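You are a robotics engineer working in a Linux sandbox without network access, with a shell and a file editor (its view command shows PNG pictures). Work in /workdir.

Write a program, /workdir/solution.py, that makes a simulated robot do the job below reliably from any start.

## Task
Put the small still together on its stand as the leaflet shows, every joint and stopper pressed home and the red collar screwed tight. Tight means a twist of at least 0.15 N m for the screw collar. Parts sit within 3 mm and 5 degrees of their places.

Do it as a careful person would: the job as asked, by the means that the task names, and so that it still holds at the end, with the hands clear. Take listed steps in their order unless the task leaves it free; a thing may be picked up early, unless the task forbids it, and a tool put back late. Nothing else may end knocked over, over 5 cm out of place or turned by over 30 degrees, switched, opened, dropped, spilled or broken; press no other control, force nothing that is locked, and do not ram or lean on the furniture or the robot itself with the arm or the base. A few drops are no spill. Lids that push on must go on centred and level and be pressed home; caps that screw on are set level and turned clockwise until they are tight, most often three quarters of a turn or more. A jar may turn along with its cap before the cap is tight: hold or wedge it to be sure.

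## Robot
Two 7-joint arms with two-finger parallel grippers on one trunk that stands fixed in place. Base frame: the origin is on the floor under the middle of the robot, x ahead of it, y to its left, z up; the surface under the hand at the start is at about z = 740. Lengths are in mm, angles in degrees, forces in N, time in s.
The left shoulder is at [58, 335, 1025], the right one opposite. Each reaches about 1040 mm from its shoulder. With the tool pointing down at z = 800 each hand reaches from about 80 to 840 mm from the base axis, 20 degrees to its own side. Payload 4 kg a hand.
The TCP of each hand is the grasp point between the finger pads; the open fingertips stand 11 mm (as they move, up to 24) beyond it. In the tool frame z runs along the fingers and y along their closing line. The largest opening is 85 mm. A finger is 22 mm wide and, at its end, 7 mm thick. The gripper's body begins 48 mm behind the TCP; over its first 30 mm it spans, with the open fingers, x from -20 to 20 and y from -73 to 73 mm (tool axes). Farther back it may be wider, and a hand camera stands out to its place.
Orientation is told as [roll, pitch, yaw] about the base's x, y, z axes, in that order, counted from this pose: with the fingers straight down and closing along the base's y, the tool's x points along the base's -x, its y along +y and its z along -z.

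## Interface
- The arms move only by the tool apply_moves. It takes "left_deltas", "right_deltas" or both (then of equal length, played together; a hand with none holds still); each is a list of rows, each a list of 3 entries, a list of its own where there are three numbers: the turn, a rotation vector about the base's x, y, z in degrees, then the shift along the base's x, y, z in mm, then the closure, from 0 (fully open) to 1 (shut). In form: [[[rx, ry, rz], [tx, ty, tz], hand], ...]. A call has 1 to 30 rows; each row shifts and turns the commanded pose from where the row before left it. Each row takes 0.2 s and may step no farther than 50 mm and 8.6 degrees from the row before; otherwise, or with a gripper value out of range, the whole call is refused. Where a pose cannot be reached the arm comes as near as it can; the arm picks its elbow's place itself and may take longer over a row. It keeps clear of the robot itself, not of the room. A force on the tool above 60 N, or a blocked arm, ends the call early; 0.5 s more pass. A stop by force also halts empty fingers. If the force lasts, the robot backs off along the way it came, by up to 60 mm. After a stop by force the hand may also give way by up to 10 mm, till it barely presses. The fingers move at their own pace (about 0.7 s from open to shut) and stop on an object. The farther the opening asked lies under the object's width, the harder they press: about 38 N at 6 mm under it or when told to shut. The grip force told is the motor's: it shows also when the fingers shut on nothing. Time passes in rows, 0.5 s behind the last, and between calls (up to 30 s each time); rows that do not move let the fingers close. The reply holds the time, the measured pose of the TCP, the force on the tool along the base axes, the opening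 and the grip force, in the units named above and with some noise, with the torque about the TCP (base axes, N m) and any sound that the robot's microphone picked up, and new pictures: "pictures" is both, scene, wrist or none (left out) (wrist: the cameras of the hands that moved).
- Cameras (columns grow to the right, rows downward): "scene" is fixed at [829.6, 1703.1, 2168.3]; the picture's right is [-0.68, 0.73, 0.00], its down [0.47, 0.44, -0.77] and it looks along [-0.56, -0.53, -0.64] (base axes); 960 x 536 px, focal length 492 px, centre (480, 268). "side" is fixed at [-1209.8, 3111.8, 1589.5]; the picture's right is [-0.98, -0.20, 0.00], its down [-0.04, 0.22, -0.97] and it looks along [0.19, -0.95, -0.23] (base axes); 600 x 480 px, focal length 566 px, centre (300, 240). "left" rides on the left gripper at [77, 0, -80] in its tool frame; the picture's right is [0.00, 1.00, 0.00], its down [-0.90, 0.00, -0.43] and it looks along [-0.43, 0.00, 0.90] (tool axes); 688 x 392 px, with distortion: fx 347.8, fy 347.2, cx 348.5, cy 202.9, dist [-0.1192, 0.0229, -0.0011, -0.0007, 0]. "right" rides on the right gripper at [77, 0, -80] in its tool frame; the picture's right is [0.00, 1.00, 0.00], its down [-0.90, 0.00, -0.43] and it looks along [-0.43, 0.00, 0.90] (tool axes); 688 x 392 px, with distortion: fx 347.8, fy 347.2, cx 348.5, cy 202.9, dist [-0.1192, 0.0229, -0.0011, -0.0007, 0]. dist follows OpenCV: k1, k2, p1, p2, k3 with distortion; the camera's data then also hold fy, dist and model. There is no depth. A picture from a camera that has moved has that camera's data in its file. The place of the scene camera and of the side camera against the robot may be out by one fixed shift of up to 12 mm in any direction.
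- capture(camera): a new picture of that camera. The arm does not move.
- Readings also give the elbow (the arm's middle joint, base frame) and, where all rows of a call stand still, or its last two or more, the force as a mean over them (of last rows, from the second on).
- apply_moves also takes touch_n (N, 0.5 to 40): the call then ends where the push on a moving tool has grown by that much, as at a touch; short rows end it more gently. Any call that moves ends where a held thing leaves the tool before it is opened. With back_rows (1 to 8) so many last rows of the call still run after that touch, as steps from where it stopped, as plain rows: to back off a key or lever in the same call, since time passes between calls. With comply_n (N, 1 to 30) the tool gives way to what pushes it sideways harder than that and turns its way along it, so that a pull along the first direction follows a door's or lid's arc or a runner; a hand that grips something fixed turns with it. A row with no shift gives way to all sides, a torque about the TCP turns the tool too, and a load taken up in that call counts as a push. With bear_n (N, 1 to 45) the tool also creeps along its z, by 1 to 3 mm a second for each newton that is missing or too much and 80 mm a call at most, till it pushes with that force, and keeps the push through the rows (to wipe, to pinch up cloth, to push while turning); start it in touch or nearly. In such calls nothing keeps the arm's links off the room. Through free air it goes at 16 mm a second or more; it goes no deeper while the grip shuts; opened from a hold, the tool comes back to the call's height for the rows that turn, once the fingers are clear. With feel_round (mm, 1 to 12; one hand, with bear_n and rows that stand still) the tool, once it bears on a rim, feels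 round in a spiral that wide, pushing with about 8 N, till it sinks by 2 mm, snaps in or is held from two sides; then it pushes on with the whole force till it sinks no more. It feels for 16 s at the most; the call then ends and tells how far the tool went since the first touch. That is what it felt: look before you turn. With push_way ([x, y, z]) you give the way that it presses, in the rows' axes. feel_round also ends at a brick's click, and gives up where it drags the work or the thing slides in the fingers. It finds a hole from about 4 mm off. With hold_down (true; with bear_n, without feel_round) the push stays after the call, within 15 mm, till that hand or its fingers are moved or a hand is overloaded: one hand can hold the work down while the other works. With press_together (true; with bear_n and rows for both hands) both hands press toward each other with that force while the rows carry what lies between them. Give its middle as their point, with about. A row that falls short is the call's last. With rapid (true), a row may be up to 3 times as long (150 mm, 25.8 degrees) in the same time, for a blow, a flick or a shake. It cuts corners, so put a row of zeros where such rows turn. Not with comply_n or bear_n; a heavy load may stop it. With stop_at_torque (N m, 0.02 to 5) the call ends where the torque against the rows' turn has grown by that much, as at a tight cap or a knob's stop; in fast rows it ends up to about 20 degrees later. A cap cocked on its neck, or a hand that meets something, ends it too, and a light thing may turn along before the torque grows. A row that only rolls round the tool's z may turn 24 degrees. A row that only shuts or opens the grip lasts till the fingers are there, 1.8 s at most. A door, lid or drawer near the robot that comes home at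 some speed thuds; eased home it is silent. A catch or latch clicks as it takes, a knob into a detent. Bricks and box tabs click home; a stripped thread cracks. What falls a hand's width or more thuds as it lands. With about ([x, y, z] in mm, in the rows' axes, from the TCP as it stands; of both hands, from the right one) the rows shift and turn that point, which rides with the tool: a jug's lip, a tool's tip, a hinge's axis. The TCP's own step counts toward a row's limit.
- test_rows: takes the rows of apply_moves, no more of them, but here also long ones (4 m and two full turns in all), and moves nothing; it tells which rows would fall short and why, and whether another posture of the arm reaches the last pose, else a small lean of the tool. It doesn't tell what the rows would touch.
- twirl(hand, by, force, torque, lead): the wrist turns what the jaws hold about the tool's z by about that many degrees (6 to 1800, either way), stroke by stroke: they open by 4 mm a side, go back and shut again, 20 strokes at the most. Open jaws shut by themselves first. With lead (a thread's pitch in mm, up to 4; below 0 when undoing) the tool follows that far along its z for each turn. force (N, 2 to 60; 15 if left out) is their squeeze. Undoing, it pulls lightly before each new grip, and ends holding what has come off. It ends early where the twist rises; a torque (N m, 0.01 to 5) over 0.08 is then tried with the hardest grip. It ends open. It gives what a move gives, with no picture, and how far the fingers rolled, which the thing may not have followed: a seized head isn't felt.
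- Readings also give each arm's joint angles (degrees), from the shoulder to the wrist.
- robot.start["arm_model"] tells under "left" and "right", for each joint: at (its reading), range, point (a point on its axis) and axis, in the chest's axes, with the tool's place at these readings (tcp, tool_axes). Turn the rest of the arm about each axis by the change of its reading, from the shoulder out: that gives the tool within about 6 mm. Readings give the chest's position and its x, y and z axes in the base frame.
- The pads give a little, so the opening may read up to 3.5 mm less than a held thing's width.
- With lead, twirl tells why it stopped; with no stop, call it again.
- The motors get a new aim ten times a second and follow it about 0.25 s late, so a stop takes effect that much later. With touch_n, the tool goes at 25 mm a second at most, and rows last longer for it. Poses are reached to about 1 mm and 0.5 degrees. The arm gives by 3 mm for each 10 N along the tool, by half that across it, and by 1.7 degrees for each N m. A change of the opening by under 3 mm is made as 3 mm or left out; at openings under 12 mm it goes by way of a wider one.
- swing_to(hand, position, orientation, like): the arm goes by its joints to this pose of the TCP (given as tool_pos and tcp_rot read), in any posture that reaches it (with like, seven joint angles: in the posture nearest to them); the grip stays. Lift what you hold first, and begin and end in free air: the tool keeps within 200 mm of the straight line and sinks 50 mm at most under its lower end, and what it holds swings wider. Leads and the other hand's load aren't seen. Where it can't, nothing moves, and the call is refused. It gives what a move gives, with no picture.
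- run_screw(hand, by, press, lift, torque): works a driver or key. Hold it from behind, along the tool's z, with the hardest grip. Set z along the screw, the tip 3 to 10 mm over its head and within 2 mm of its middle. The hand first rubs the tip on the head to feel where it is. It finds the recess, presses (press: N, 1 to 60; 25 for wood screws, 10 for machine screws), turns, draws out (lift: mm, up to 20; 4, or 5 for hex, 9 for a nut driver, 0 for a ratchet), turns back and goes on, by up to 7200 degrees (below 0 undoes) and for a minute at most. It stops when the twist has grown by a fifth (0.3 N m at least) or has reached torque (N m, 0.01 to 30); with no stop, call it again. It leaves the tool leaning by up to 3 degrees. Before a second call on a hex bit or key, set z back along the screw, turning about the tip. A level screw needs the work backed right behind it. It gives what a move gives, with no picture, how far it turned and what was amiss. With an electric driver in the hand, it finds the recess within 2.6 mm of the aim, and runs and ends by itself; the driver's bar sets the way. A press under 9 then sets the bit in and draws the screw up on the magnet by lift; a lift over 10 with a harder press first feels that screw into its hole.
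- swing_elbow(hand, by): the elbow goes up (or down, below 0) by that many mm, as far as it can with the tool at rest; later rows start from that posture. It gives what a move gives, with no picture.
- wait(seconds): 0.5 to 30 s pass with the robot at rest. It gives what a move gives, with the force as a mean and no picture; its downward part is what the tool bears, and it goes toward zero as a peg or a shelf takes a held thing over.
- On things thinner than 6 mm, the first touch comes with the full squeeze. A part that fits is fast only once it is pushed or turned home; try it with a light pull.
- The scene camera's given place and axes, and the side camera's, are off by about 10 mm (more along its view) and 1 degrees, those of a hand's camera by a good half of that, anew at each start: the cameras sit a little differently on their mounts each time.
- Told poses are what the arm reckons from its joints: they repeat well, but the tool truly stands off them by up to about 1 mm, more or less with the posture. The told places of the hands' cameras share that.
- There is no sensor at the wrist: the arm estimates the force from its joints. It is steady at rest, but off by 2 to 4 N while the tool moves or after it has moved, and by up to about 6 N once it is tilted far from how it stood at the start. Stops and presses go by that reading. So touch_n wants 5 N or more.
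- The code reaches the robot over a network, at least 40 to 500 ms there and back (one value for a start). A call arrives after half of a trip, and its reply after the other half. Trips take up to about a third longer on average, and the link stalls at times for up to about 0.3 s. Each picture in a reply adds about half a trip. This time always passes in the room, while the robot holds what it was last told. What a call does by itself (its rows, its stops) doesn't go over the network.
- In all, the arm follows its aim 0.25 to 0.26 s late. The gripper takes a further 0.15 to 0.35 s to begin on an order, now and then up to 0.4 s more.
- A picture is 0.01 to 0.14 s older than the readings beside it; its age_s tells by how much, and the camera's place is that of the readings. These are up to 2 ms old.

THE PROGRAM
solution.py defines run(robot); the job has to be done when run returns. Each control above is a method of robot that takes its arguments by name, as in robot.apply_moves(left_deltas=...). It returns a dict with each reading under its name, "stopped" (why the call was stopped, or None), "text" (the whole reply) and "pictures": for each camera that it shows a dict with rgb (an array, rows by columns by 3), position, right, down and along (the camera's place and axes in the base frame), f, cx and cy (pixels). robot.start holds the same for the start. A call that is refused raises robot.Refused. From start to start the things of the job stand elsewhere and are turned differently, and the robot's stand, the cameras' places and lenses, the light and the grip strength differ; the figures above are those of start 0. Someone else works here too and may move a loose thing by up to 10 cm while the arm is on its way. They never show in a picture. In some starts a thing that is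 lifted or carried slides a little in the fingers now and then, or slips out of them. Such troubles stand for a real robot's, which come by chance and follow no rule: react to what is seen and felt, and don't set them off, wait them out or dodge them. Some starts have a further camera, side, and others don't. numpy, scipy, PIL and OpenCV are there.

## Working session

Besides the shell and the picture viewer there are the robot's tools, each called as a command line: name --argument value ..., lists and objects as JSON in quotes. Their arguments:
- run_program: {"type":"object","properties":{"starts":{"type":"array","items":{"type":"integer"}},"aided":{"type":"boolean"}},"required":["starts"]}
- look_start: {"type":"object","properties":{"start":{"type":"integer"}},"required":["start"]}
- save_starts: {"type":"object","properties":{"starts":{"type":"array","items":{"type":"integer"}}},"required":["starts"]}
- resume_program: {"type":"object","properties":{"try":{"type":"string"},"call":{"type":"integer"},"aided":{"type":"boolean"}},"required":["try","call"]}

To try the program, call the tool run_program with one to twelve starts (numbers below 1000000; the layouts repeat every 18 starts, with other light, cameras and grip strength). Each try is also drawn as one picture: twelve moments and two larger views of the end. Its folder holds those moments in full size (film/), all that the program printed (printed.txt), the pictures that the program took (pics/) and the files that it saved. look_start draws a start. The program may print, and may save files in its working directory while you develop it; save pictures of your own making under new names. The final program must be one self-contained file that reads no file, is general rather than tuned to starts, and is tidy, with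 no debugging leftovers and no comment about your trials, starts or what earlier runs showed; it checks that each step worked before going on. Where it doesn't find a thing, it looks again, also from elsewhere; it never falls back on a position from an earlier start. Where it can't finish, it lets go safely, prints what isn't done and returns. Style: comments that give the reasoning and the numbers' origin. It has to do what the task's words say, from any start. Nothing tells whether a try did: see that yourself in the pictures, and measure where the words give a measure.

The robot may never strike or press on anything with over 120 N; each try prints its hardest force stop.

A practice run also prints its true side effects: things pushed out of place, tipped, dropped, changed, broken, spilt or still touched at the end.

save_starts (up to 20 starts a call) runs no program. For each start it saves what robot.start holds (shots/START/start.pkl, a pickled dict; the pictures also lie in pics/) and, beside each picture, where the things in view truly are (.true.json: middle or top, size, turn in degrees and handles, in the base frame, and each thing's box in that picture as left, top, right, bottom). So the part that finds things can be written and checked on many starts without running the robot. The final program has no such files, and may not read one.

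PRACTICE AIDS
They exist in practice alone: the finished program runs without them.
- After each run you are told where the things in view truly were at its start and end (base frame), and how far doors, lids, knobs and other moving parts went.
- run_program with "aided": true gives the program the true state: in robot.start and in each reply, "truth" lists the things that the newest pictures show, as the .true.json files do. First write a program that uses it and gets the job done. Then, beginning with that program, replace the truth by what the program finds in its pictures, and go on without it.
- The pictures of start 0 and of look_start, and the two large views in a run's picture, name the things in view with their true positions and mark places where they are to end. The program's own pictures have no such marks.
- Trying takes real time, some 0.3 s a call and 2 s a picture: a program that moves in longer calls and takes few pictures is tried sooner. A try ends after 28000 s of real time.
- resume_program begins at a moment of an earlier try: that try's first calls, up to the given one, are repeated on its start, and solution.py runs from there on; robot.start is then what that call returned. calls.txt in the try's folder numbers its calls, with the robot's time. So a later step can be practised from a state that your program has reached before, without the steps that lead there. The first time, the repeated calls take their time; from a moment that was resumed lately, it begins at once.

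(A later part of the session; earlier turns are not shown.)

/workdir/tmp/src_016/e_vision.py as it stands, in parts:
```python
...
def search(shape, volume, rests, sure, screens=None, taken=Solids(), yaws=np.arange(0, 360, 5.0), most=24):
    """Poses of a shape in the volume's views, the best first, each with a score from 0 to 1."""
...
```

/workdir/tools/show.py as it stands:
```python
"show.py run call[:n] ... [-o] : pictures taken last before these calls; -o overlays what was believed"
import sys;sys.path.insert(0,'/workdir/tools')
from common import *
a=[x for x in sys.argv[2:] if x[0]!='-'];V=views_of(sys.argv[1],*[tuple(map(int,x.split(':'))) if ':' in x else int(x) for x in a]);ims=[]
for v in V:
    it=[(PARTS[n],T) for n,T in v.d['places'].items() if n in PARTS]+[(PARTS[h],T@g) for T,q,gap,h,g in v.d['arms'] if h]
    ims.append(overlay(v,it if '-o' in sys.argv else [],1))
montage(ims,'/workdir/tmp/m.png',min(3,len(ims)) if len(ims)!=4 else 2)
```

View /workdir/runs/016_start39/film.png

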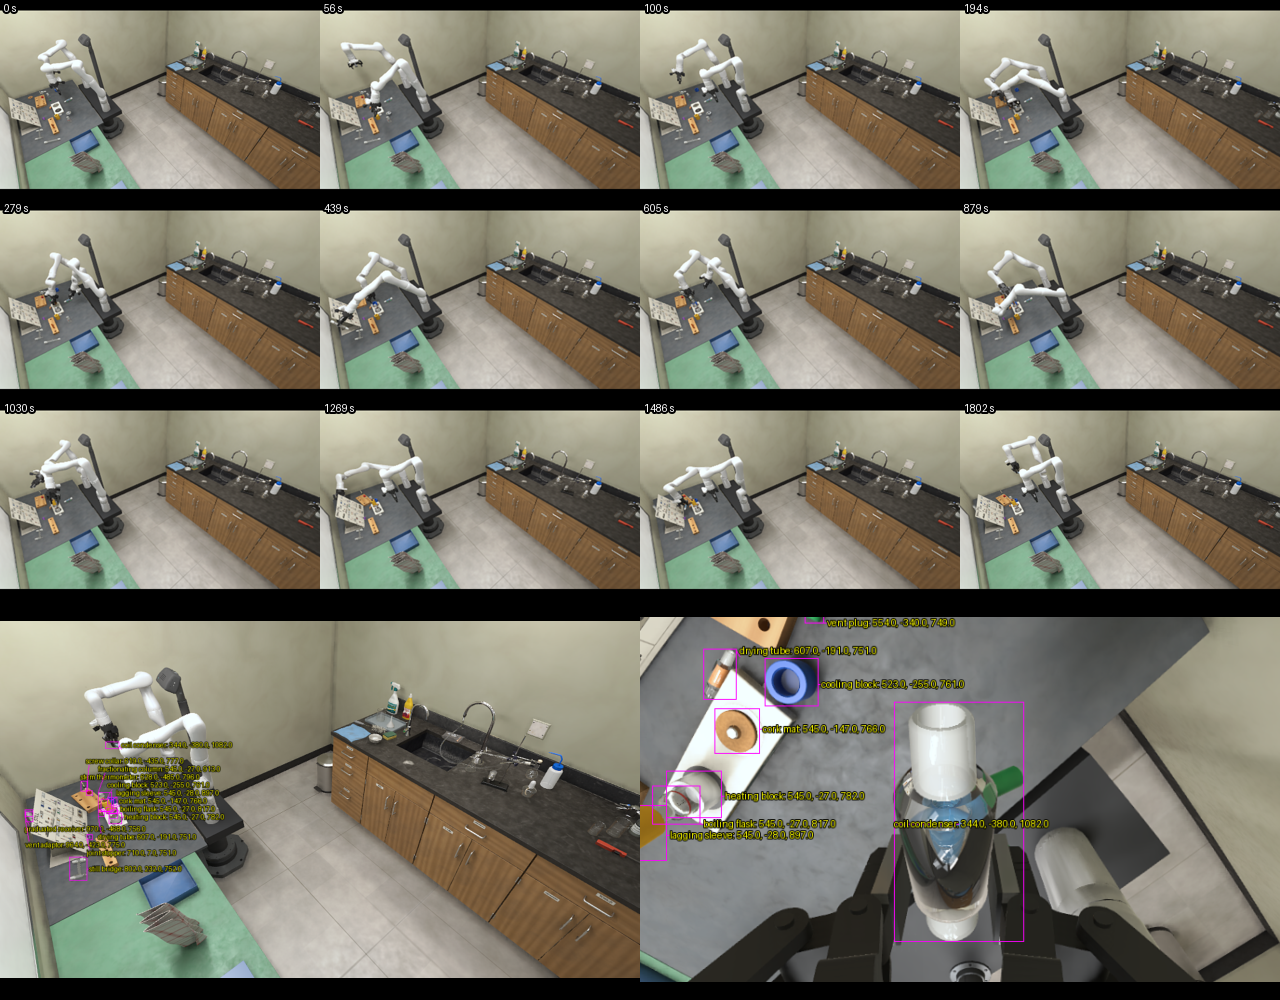

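```bash
cd /workdir && awk '$1>=440 && $1<484' runs/016_start39/say.txt | cut -c1-220; python - <<'EOF'
import re
t=open('/workdir/runs/016_start39/text.txt').read()
for b in re.split(r'(?m)^#',t)[1:]:
    n=int(b.split()[0])
    if 462<=n<=470 or 493<=n<=506:
        g=lambda k:(re.search(k+r': (.*)',b) or [0,''])[1]
        print(b.split('\n')[0][:40],g('right_tool_pos'),g('right_finger_gap'),g('right_grip_force'),g('right_wrist_force'))
EOF
```

```text
445  mouth 0.56 [1 0 1.1]
445  held 0.48 [0.2 -0.4 0 0.3 0.2 0.5] 0.51 [0.6 -1.4 0 0.7 0.4 1.2]
445  -> 0.73 err[-0.5 0.3 2.3] t0
454  low 8.80 [0.9 0.7 -0.6]
457  after 0.84 [1.1 -0.5 -0.5] 1.07 err[-0.2 0.5 0 ] t0
457 condenser right True 4.38 [544.3 -146.9 871 ] 0.00 tilts 15.00 90.00 @1017
464  seen 0.70 [[0 0 0.6]] err[-0.8 0.1 0.8] t90
466  seen 0.68 [[0 0 0.7]] err[-0.8 0.1 0.9] t90
468  grip 31.60 32.00 [1.7 0.6 -0.2]
483  mouth 0.67 [0.2 0.5 -0.7]
483  held 0.40 [-0.1 -0.1 -0.9 -0.2 -0.2 -0.6] 0.39 [-0.2 -0.1 -0.9 -0.2 -0.3 -0.6]
483  -> 0.49 err[-1.5 0.1 0.2] t0
462 swing_to {'hand': 'right'} [415.9, -56.6, 1078.4] 43.9 0.1 [0.3, 0.1, 0.7]
463 swing_to {'hand': 'right'} [386.6, -149.4, 819.1] 43.9 0.1 [0.5, 0.6, -0.9]
464 capture {'camera': 'right'}    
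465 apply_moves {'touch_n': 10} [389.7, -158.9, 785.3] 43.9 0.0 [2.5, 0.3, -2.2]
466 capture {'camera': 'right'}    
467 apply_moves {'touch_n': 10} [389.7, -162.0, 770.6] 43.9 0.1 [2.3, 0.6, -0.1]
468 apply_moves {} [389.8, -162.1, 771.0] 31.6 39.7 [1.7, 0.6, -0.2]
469 apply_moves {} [390.0, -162.1, 820.4] 31.6 39.6 [2.6, 0.2, -2.3]
470 swing_to {'hand': 'right'} [382.3, -157.8, 844.0] 31.6 39.7 [-1.6, 0.9, -0.5]
493 apply_moves {} [543.4, -162.1, 921.1] 31.6 39.5 [-3.3, 0.9, 15.0]
494 apply_moves {} [543.4, -161.4, 920.0] 31.6 39.7 [-4.8, 0.6, 18.8]
495 apply_moves {} [543.6, -161.9, 920.4] 31.6 40.4 [-3.9, 3.3, 3.0]
496 apply_moves {} [543.3, -162.1, 918.8] 43.9 0.0 [-4.0, 3.4, 2.8]
497 apply_moves {} [532.4, -241.6, 917.5] 43.9 0.0 [-3.5, 1.0, 1.8]
498 apply_moves {} [532.3, -241.3, 917.6] 34.3 11.8 [-3.2, 1.0, 2.1]
499 swing_to {'hand': 'left'} [532.2, -241.3, 917.6] 34.3 11.8 [-3.5, 0.8, 2.1]
500 swing_to {'hand': 'left'} [532.2, -241.3, 917.5] 34.0 12.2 [-3.0, 1.9, 2.3]
501 swing_to {'hand': 'right'} [501.3, -303.0, 974.7] 34.3 12.0 [-2.8, 3.0, -0.6]
502 swing_to {'hand': 'right'} [626.5, -76.3, 1106.2] 34.3 11.4 [-5.3, 1.7, 0.4]
503 swing_to {'hand': 'right'} [629.7, -82.7, 937.7] 34.3 11.7 [-1.4, -0.2, -1.2]
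504 swing_to {'hand': 'right'} [633.4, -104.4, 819.1] 34.0 12.0 [1.2, 0.6, -0.8]
505 capture {'camera': 'right'}    
506 apply_moves {} [633.6, -104.7, 819.2] 34.0 12.0 [1.2, 0.4, -0.7]
```

```bash
cd /workdir && ls runs/016_start39/v04[6-9]* runs/016_start39/v050*; python tools/show.py 016_start39 466 483:3 505 518 -o; sed -n '496,499p' runs/016_start39/calls.txt | cut -c1-400; awk '/^#497 /,/^#498 /' runs/016_start39/text.txt | grep -v left
```

```text
runs/016_start39/v0464.pkl
runs/016_start39/v0466.pkl
runs/016_start39/v0474.pkl
runs/016_start39/v0478.pkl
runs/016_start39/v0483.pkl
runs/016_start39/v0505.pkl
496 1103.1 s apply_moves
497 1106.0 s apply_moves
498 1108.5 s apply_moves
499 1111.5 s swing_to
#497 apply_moves {}
clock: 1106.0
right_tool_pos: [532.4, -241.6, 917.5]
right_tcp_rot: [176.3, -89.5, -94.0]
right_wrist_force: [-3.5, 1.0, 1.8]
right_torque: [-0.21, -0.1, -0.48]
right_finger_gap: 43.9
right_grip_force: 0.0
right_joint angles: [-38.2, 65.9, -17.6, 96.2, -63.0, 84.1, -23.9]
right_elbow: [358.1, -571.9, 1198.0]
right joints allow a turn about the tool's z of: [160.0, -290.0]
chest position: [0.1, 0.2, 1024.9]
chest axes: [[1.0, 0.0, 0.0], [0.0, 1.0, 0.0], [0.0, 0.0, 1.0]]
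#498 apply_moves {}
```

View /workdir/tmp/m.png

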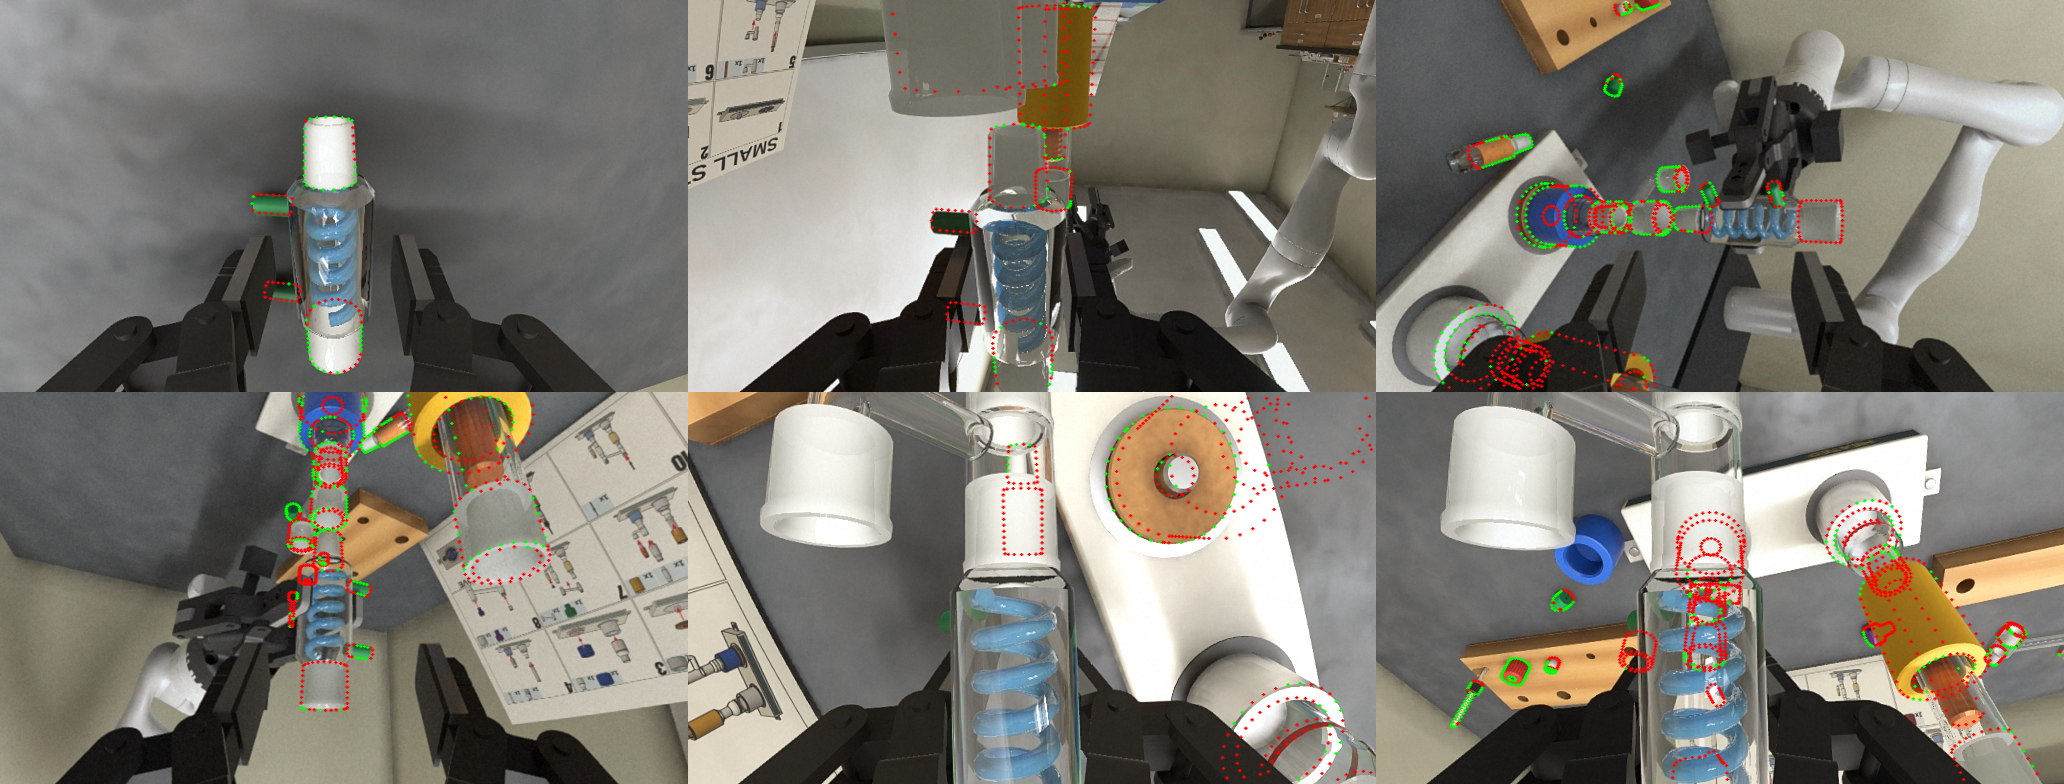

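```bash
cd /workdir && awk '$1>=560 && $1<800' runs/016_start45/say.txt | cut -c1-200; echo; awk '$1<200' runs/016_start50/say.txt | cut -c1-200 | grep -v 'cornered\|refused'
```

```text
567  tower 0.48 -89.31 5.41 err[-1.1 0 -2.1] t5
567 bridge right False 7.87 [501.9 -280 740.4] 180.00 tilts 30.00 60.35 @1070
573  seen 0.46 [[0.1 -0.9 -0.4]] err[-0.9 -0.5 -0.2] t90
575  seen 0.46 [[0.2 0.1 -0.1]] err[-0.6 -0.4 0.1] t90
577  grip 13.20 12.00 [-2.5 -0.9 2.9]
593  held 0.59 [-0.1 -0.3 1.2 0.1 1.2 -0.4] 0.60 [-0.9 -0.3 0.9 0.2 0.5 -0.4]
593  -> 0.57 err[-0.3 -0.4 -0.5] t5
597  low -0.60 [1.6 0.6 2.1]
599 bridge right True 0.45 [594.1 -97.2 959.5] 90.00 tilts 8.31 11.31 @1141
603  seen 0.21 [[-0.2 -0.4 -0.9]] err[-0.2 0.6 -0.6] t3
617 inspect ['bridge'] bridge [439 -281 777] t3 err[-0.9 -0.4 0.2] t3 missing [] @1172
617 !! the bridge isn't where it was @1172
617 bridge right True 0.70 [594.1 -97.2 959.5] 90.00 tilts 8.31 11.31 @1172
623  seen 0.51 [[-0.2 -0.3 -0.4]] err[-1.2 -0.7 -0.2] t3
625  seen 0.48 [[0 -0.4 -0.4]] err[-1.2 -1.1 -0.2] t3
627  grip 13.20 12.00 [-1.9 1.5 2.7]
641  tower 0.36 -89.29 5.41 err[-1 0.3 -2.8] t5
641  mouth 0.44 [-5.7 3.3 3.8]
641  mouth 0.62 [0.4 0.1 0.3]
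641  held 0.44 [0.1 -0.2 0 0.4 -0.4 0 ] 0.44 [0.1 -0.4 0 0.5 -0.4 0 ]
641  -> 0.53 err[0.1 -0.9 -0.2] t0
648  low 3.97 [-2.3 0.7 2.8]
652  low 14.34 [-0.9 1 13.8]
653  low 14.34 [-1.6 1 3.3]
666  press 0.0:7 -0.1:10 -0.3:14 -0.4:17 -0.5:20 -0.8:24 -0.9:26 -1.0:29 -1.5:33 -1.6:36 -1.6:37 -1.7:38 -1.2:3 [-3.1 3.8]
671  low 14.94 [-0.9 -0.8 4.7]
672  low 13.84 [-1.7 0.9 1.9]
681  press -0.1:4 -0.2:8 -0.5:12 -0.7:16 -0.8:19 -0.8:22 -1.3:26 -1.3:28 -0.8:3 [-2.6 1.2]
686  low 13.44 [-1.4 1 6.9]
687  low 13.34 [-1.2 1.8 2.1]
698  press -0.1:5 -0.2:9 -0.3:13 -0.5:16 -0.7:21 -1.6:22 -2.7:25 -3.5:28 -4.0:28 -4.4:31 -3.8:2 [-2.1 5.1]
701  after 0.40 [-0.5 0.7 9.5] 0.53 err[1.9 -10.8 -3.7] t7
714  after 0.17 [1.8 -2.4 3.6] 1.71 err[13.3 7.4 1.3] t2
714  over left 2.18 8.00 11.59
722  low 1.94 [-1.3 -0.9 1.7]
728  note stopped in row 2 (left hand): the held thing left the tool; the commanded pose is now the measured one
734  note heard: snap
735  press -0.3:5 -0.5:8 -0.6:11 -2.2:12 -3.0:15 -0.6:3 -0.6:8 -0.6:11 -2.4:13 -2.3:16 -2.2:20 -4.3:21 9.5:-1 [-1.1 0.8]
735  pressed on 11.44
736 plug right True 7.71 [594.1 -142.2 930 ] 60.00 tilts 15.00 105.00 @1361
743  seen 0.68 [[1 -0.5 -0.7]] err[-0.2 0.1 -1 ] t90
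745  seen 0.75 [[0.2 -0.1 -0.9]] err[0 0 -1.2] t90
747  grip 15.90 17.60 [-1.9 -0.2 2.5]
750  refused swing_to it found no way there; nothing moved
750  refused swing_to it found no way there; nothing moved
753  refused swing_to it found no way there; nothing moved
766  mouth 0.37 [-0.6 -7.3 1.1]
766  held 0.30 [-0.1 0 0 0.7 0.4 0.9] 0.33 [-4.7 2.9 0 -0.3 -1 0.6]
766  -> 0.36 err[0.4 0.4 1.9] t0
773  low 10.11 [-0.6 -2.2 2.8]
778  low 9.61 [-1.3 -2.1 2.8]
783  low 9.81 [-0.8 -2.3 4.1]
788  low 9.81 [0.3 -1.6 4.9]
793  low 9.51 [-0.2 -2.7 5.3]

55 take_stock []  missing [] @93
55 heating block left True 0.23 [545.1 -25.7 762 ] 45.00 tilts 0.00 0.00 @93
60  seen 0.21 [[0.3 -0.6 -0.2]] err[0.7 1.4 -0.2] t0
71 inspect ['heating block'] heating block [511 127 760] t0 err[2.7 1.3 0 ] t0 missing [] @150
71 !! the heating block isn't where it was @150
71 heating block left True 0.23 [545.1 -25.7 762 ] 45.00 tilts 0.00 0.00 @150
77  seen 0.20 [[0.1 -0.3 -0.5]] err[2.8 1 -0.5] t0
79  seen 0.18 [[0 -0.7 0 ]] err[2.7 0.6 0 ] t0
81  grip 56.80 56.60 [-1.6 0.4 -0.5]
95  mouth 0.54 [-0.2 -0.3 0.1]
95  held 0.17 [-0.2 0 0 -0.4 -0.6 -0.7] 0.38 [3.8 -2.3 0 2.9 8.1 -0.3]
95  -> 0.63 err[2.1 8.2 -0.1] t0
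102  low 7.30 [-0.6 1.5 -2 ]
105  after 0.06 [0.9 -0.2 -0.5] 0.18 err[4.9 14 -6.5] t13
119  after 0.14 [-0.4 -0.9 0.5] 0.54 err[3.6 13.3 -5.4] t13
119  over left 0.30 0.00 18.00
128  low 3.57 [-1.8 0.6 0.8]
134  note stopped in row 3 (left hand): the held thing left the tool; the commanded pose is now the measured one
134  press -0.1:4 -0.3:8 -0.5:13 1.3:15 0.6:18 0.4:2 [-3.3 1.1]
134  pressed on 3.97
135 !! the heating block isn't home @269
136  after 0.08 [0.6 1.5 0.8] 0.89 err[4.9 15.9 -5.2] t13
153  after 0.28 [-2.1 1.5 0.6] 2.61 err[2.3 15 -5.4] t13
153  over left 0.25 0.00 18.00
159  low 3.40 [-2.3 0.6 1.2]
164  press -0.1:4 -0.4:9 0.5:12 0.0:16 0.3:2 [-2.9 2.5]
164  pressed on 3.70
165 !! the heating block isn't home @324
166  after 0.08 [-2 1.7 0.2] 0.41 err[0.1 18.2 -5.8] t14
182  after 0.24 [0.8 1.1 -0.4] 0.97 err[2.8 17.1 -6.3] t14
182  over left 0.26 0.00 18.00
190  low 3.19 [1.2 0.8 3 ]
197  press -0.3:4 -1.7:7 -3.0:10 -6.0:9 -7.2:11 -4.5:6 -3.8:4 [2.6 -1.5]
197  pressed on -0.61
198 cork mat right True 3.55 [544.9 -145.7 762 ] 0.00 tilts 15.00 15.00 @382
```

```bash
cd /workdir; wc -l src/*; cat src/a_head* src/d_things*
```

```text
    86 src/a_head.py
    91 src/b_kin.py
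   188 src/c_shapes.py
   164 src/d_things.py
   371 src/e_vision.py
   283 src/f_motion.py
   203 src/g_plan.py
   247 src/h_bench.py
   576 src/i_job.py
  2209 total
"""Builds the small still of the leaflet on its stand.

Lengths are in mm, forces in N, angles in degrees. A pose is a 4 x 4 matrix in the base frame.
"""
import contextlib
import itertools
from dataclasses import dataclass, replace

import cv2
import numpy as np
from scipy.linalg import block_diag
from scipy.spatial.transform import Rotation

X, Y, Z = np.eye(3)
NONE = np.zeros(3)
SIDES = ("left", "right")


# ---------------------------------------------------------------- poses

def unit(v):
    v = np.asarray(v, float)
    return v / np.maximum(np.linalg.norm(v, axis=-1, keepdims=True), 1e-12)


def turn(rotvec):
    """Rotation matrices of rotation vectors."""
    v = np.asarray(rotvec, float)
    return Rotation.from_rotvec(v.reshape(-1, 3), degrees=True).as_matrix().reshape(v.shape + (3,))


def turn_of(R):
    """Rotation vectors of rotation matrices."""
    R = np.asarray(R, float)
    return Rotation.from_matrix(R.reshape(-1, 3, 3)).as_rotvec(degrees=True).reshape(R.shape[:-1])


def pose(R=np.eye(3), p=(0.0, 0.0, 0.0)):
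    R, p = np.asarray(R, float), np.asarray(p, float)
    T = np.zeros(np.broadcast_shapes(R.shape[:-2], p.shape[:-1]) + (4, 4))
    T[..., :3, :3], T[..., :3, 3], T[..., 3, 3] = R, p, 1.0
    return T


def spin(angle, axis=Z):
    return pose(turn(np.multiply.outer(angle, axis)))


def shifted(T, by):
    return pose(p=by) @ T


def inverse(T):
    R = np.swapaxes(T[..., :3, :3], -1, -2)
    return pose(R, -np.einsum("...ij,...j->...i", R, T[..., :3, 3]))


def carry(T, points):
    """Points (n x 3) moved by one pose or by each of many."""
    return np.asarray(points, float) @ np.swapaxes(T[..., :3, :3], -1, -2) + T[..., None, :3, 3]


def frame(z, x):
    """The rotation whose z is along z and whose x is as near to x as can be."""
    z = unit(z)
    y = unit(np.cross(z, x))
    return np.stack(np.broadcast_arrays(np.cross(y, z), y, z), -1)


def angle_between(a, b):
    return np.degrees(np.arccos(np.clip(np.sum(unit(a) * unit(b), -1), -1, 1)))


def wrap(angle):
    return (np.asarray(angle) + 180.0) % 360.0 - 180.0


def heading(v):
    return np.degrees(np.arctan2(v[..., 1], v[..., 0]))


def level(angle):
    """The level unit vector with that heading."""
    a = np.radians(angle)
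    return np.stack([np.cos(a), np.sin(a), 0 * a], -1)



# ---------------------------------------------------------------- the things of the job
# Sizes are measured on the parts. A part's frame has its origin at the middle of its lower end and
# its z upward as it sits in the still; x points to its side branch, where it has one.

def cone(z=0.0, x=0.0):
    return rod(z, z + 21, 9.3, "white", x, foot=8.0)


def socket(top, x=0.0, length=22.0, r=12.3):
    return rod(top - length, top, r, "white", x, bore=r - 2.4)


TABLE = 740.0  # told by the task
SPAN = 120.0  # between the two pegs, and so between the bridge's legs
PARTS = {
    "heating block": Shape([rod(0, 40, 28.3, rim="white", bore=22)]),
    "cork mat": Shape([rod(0, 8, 28.8, "brown", bore=8.5)]),
    "flask": Shape([rod(0, 52, 20), rod(52, 61, 16), socket(82)]),
    "cooling block": Shape([rod(0, 38, 25.8, "blue", rim="white", bore=17.5)]),
    "column": Shape([cone(), rod(21, 28, 16.5), rod(28, 130, 11.5), socket(151)]),
    "receiver": Shape([rod(0, 44, 16), socket(68)]),
    "gauze": Shape([rod(0, 88, 6.8, "copper")]),
    "adaptor": Shape([cone(), rod(21, 40, 12), socket(61), tube((10, 0, 28), (44, 0, 28), 5),
                      rod(22, 39, 10, x=45), socket(56, x=45, length=17, r=10.2)]),
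    "sleeve": Shape([rod(0, 65, 21.9, "yellow", rim="white", bore=14.7)]),
    "condenser": Shape([cone(), rod(21, 88, 16), socket(109), *(tube((16, 0, z), (29.7, 0, z), 3.6, "green") for z in (32.4, 75))],
                       probes=[((0, 0, z), "blue") for z in range(35, 80, 6)]),
    "drying tube": Shape([rod(0, 16, 7.2, "white", foot=6.3), rod(16, 55, 11), rod(20, 50, 9.2, "brown"), rod(55, 69, 9)]),
    "bridge": Shape([cone(), rod(21, 40, 12), socket(60, length=20), tube((10, 0, 29), (110, 0, 49), 6),
                     cone(7, SPAN), rod(28, 67, 12, x=SPAN), rod(67, 80, 9, x=SPAN)]),
    "plug": Shape([rod(0.5, 10, 4.8, "green"), rod(10, 21.8, 8.8, "green")]),
    "bush": Shape([rod(0, 14, 6.3, "white", bore=3.3)]),
    "stopper": Shape([rod(0, 17, 6.9, "purple", foot=5.9), rod(17, 30.8, 11.5, "purple")]),
    "collar": Shape([rod(0, 21, 13, "red", rim="white", bore=4.2)]),
    "thermometer": Shape([rod(0, 46, 3), rod(46, 56, 7, "black"), rod(56, 103, 2.7, "white")]),
}
PARTS["flask"].band(39.5, 43.5, 20, "red")  # this tells it from the receiver
HOT_TIP = np.array([SPAN, 0, 7])  # the end of the bridge's cone for the column
SQUAT = ("heating block", "cork mat", "cooling block")  # too wide to lie on their sides
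BRANCHED = ("adaptor", "condenser", "bridge")  # all others are round about their z
# Tilt and roll of the rests that are not plain: on both ends, on a branch, on a thicker end.
RESTS = {"adaptor": [(29, 0), (90, 87), (90, -87)], "bridge": [(3, 0), (90, 90), (90, -90)], "column": [(92, 0)],
         "condenser": [(90, roll) for roll in (66, -66, 85, -85)], "stopper": [(72, 0)]}
IN_RACK = {"gauze": 4.0, "thermometer": 4.0, "bush": 26.0, "collar": 26.0}  # their lower ends above the table

# The stand and the racks have their origin on the table under their middle and their length along y.
STAND_TOP, RACK_TOP = 20.5, 26.0
STAND = Shape(boxes=[Solids.box((-50, -125, 0), (50, 125, STAND_TOP)), Solids.box((-12, -146, 0), (12, 146, 9)),
                     *(Solids.cylinder((0, y, 0), (0, y, 37), 8) for y in (SPAN / 2, -SPAN / 2))])
STAND.circle(np.array([0, SPAN / 2, STAND_TOP]), Z, -36, "white", FACE)
STAND.slab(49.75, 124.5, STAND_TOP, "white", "white")
STAND.probes += [((x * s, y * t, STAND_TOP), "not white") for x, y in ((68, 90), (36, 142)) for s in (1, -1) for t in (1, -1)]


def rack(half_x, half_y):
    shape = Shape(boxes=[Solids.box((-half_x, -half_y, 0), (half_x, half_y, RACK_TOP))])
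    shape.slab(half_x + 0.1, half_y + 0.1, RACK_TOP, "white", "brown")
    shape.probes += [((0, s * (half_y + 15), RACK_TOP), "not brown") for s in (1, -1)]
    shape.probes += [((s * (half_x + 15), y, RACK_TOP), "not brown") for s in (1, -1) for y in (-80, 80)]
    return shape


LONG_RACK, WIDE_RACK = rack(28, 140), rack(58, 125)

# The leaflet's origin is the middle of its lower edge; it leans away from the robot.
LEAN = turn([0, 28.8, 0])
LEAFLET = Shape(boxes=[Solids.box((0, -210, 0), (8, 210, 298)).at(pose(LEAN)), Solids.box((0, -210, -5), (195, 210, 2)),
                       Solids.box((60, -180, 0), (195, 180, 110))])
LEAFLET.line((0, -200, 0), (0, 200, 0), -LEAN[:, 0], -LEAN[:, 2], "white", 24)
for _y in (-210, 210):
    LEAFLET.line(LEAN @ (0, _y, 10), LEAN @ (0, _y, 150), -LEAN[:, 0], np.sign(_y) * Y, "white", 10)
LEAFLET.probes += [(LEAN @ (0, y, z), "white") for y in (-204, -100, 0, 100, 204) for z in (6, 60)]
LEAFLET.probes += [((-6, y, 0), "not white") for y in (-190, -100, 0, 100, 190)]
LEAFLET.probes += [((10, y, 20), "not white") for y in (-220, 220)]
FIXTURES = {"stand": STAND, "leaflet": LEAFLET, "wide rack": WIDE_RACK, "long rack": LONG_RACK}
SHAPES = {**FIXTURES, **PARTS}

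# The pieces by which a part may be held, as numbers of its rods; and for a grasp of a short part from
# end to end, the heights of its ends and the radius of the smaller one.
HANDLES = {"heating block": [0], "cork mat": [0], "flask": [0, 2], "cooling block": [0], "column": [0, 2, 3],
           "receiver": [0, 1], "gauze": [0], "adaptor": [0, 2, 5], "sleeve": [0], "condenser": [0, 1, 2],
           "drying tube": [1, 3], "bridge": [2, 3, 5], "plug": [1], "bush": [0], "stopper": [1], "collar": [0],
           "thermometer": [1, 2]}
ENDS = {"plug": (0.5, 21.8, 4.8), "stopper": (0, 30.8, 5.9), "bush": (0, 14, 6.3), "drying tube": (0, 69, 6.3),
        "adaptor": (0, 61, 8), "collar": (0, 21, 9), "cork mat": (0, 8, 28), "heating block": (0, 40, 28),
        "cooling block": (0, 38, 25)}


# How far under a part's width the fingers are sent: the foam and the rubber give 1 mm for 4 and for
# 9 N and have to stay round; all other parts get the full squeeze.
SQUEEZE = {**dict.fromkeys(PARTS, 15.0), "sleeve": 4.5, "bush": 3.5}
PLAY = ("stand", "heating block", "cork mat", "cooling block", "gauze", "sleeve")  # not centred by a joint


@dataclass
class Step:
    """The part goes straight down onto or into its base, till its origin is at seat in the base's frame."""
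    name: str
    base: str
    seat: tuple
    depth: float  # how far the two overlap then
    press: float = 0.0  # the push that sends a joint or stopper home
    yaw: float = None  # the heading of a branched part's x
    short: float = 0.0  # how far above its seat the fingers have to let go of it


# The leaflet's order. A ground joint snaps home at about 16 N.
STEPS = [
    Step("heating block", "stand", (0, SPAN / 2, STAND_TOP + 1.5), 15),
    Step("cork mat", "stand", (0, -SPAN / 2, STAND_TOP + 1.5), 15),
    Step("flask", "heating block", (0, 0, 14), 26),
    Step("cooling block", "stand", (0, -SPAN / 2, STAND_TOP + 9.5), 7),
    Step("column", "flask", (0, 0, 61), 21, press=25),
    Step("receiver", "cooling block", (0, 0, 14), 24),
    Step("gauze", "column", (0, 0, 28.5), 122.5, short=46),
    Step("adaptor", "receiver", (0, 0, 47), 21, press=25, yaw=-90),
    Step("sleeve", "column", (0, 0, 28), 123),
    Step("condenser", "adaptor", (0, 0, 40), 21, press=25, yaw=0),
    Step("drying tube", "adaptor", (45, 0, 40), 16, press=25),
    Step("bridge", "condenser", (0, 0, 88.5), 21, press=25, yaw=90),
    Step("plug", "drying tube", (0, 0, 59), 10, press=25),
    Step("bush", "bridge", (SPAN, 0, 75), 5),
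    Step("stopper", "bridge", (0, 0, 43), 17, press=25),
    Step("collar", "bridge", (SPAN, 0, 70.3), 19, short=7.5),
    Step("thermometer", "collar", (0, 0, -27), 48),
]


# ---------------------------------------------------------------- the hand

OPEN = 85.0
CAMERA = pose(frame([-0.4305, 0, 0.9026], Y), [77, 0, -80])  # the told place of a hand's camera


def fingertip(gap):
    """How far the fingertips stand beyond the TCP: a 57.5 mm link carries them from 11 to 24 mm."""
    return np.sqrt(57.5 ** 2 - (gap / 2 - 5.5) ** 2) - 33.0


def hand_solids(gap):
    tip, solids = fingertip(gap), []
    for s in (1, -1):
        y = s * gap / 2
        solids += [Solids.box((-11, y, tip - 38), (11, y + s * 7.5, tip)),
                   Solids.box((-8, y, tip - 50), (8, y + s * 14, tip - 5)),
                   Solids.box((-20, y, tip - 62), (20, y + s * 18, tip - 37)),
                   Solids.box((-14, y, tip - 85), (14, y + s * 32, tip - 42)),
                   Solids.box((-20, s * 8, -80), (20, y + s * 14, tip - 58))]
    return Solids.union([*solids, Solids.cylinder((0, 0, -330), (0, 0, -70), 46)])


def finger_shape(gap):
    """The dark outline of the pads and the light strips on their sides, as the hand's camera sees them."""
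    tip, shape = fingertip(gap), Shape()
    for s in (1, -1):
        y = s * gap / 2
        shape.line((-7, y, tip), (7, y, tip), -s * Y, Z, "black", 5)
        shape.line((-11, y, tip - 28), (-11, y, tip - 5), -s * Y, -X, "black", 7)
        shape.line((11, y + s * 1.5, tip - 34), (11, y + s * 1.5, tip - 5), X, -s * Y, "white", 7)
        shape.line((11, y + s * 6.6, tip - 34), (11, y + s * 6.6, tip - 12), X, s * Y, "white", 6)
        shape.line((11, y + s * 3, tip - 37.5), (11, y + s * 6, tip - 37.5), X, -Z, "white", 3)
    return shape
```

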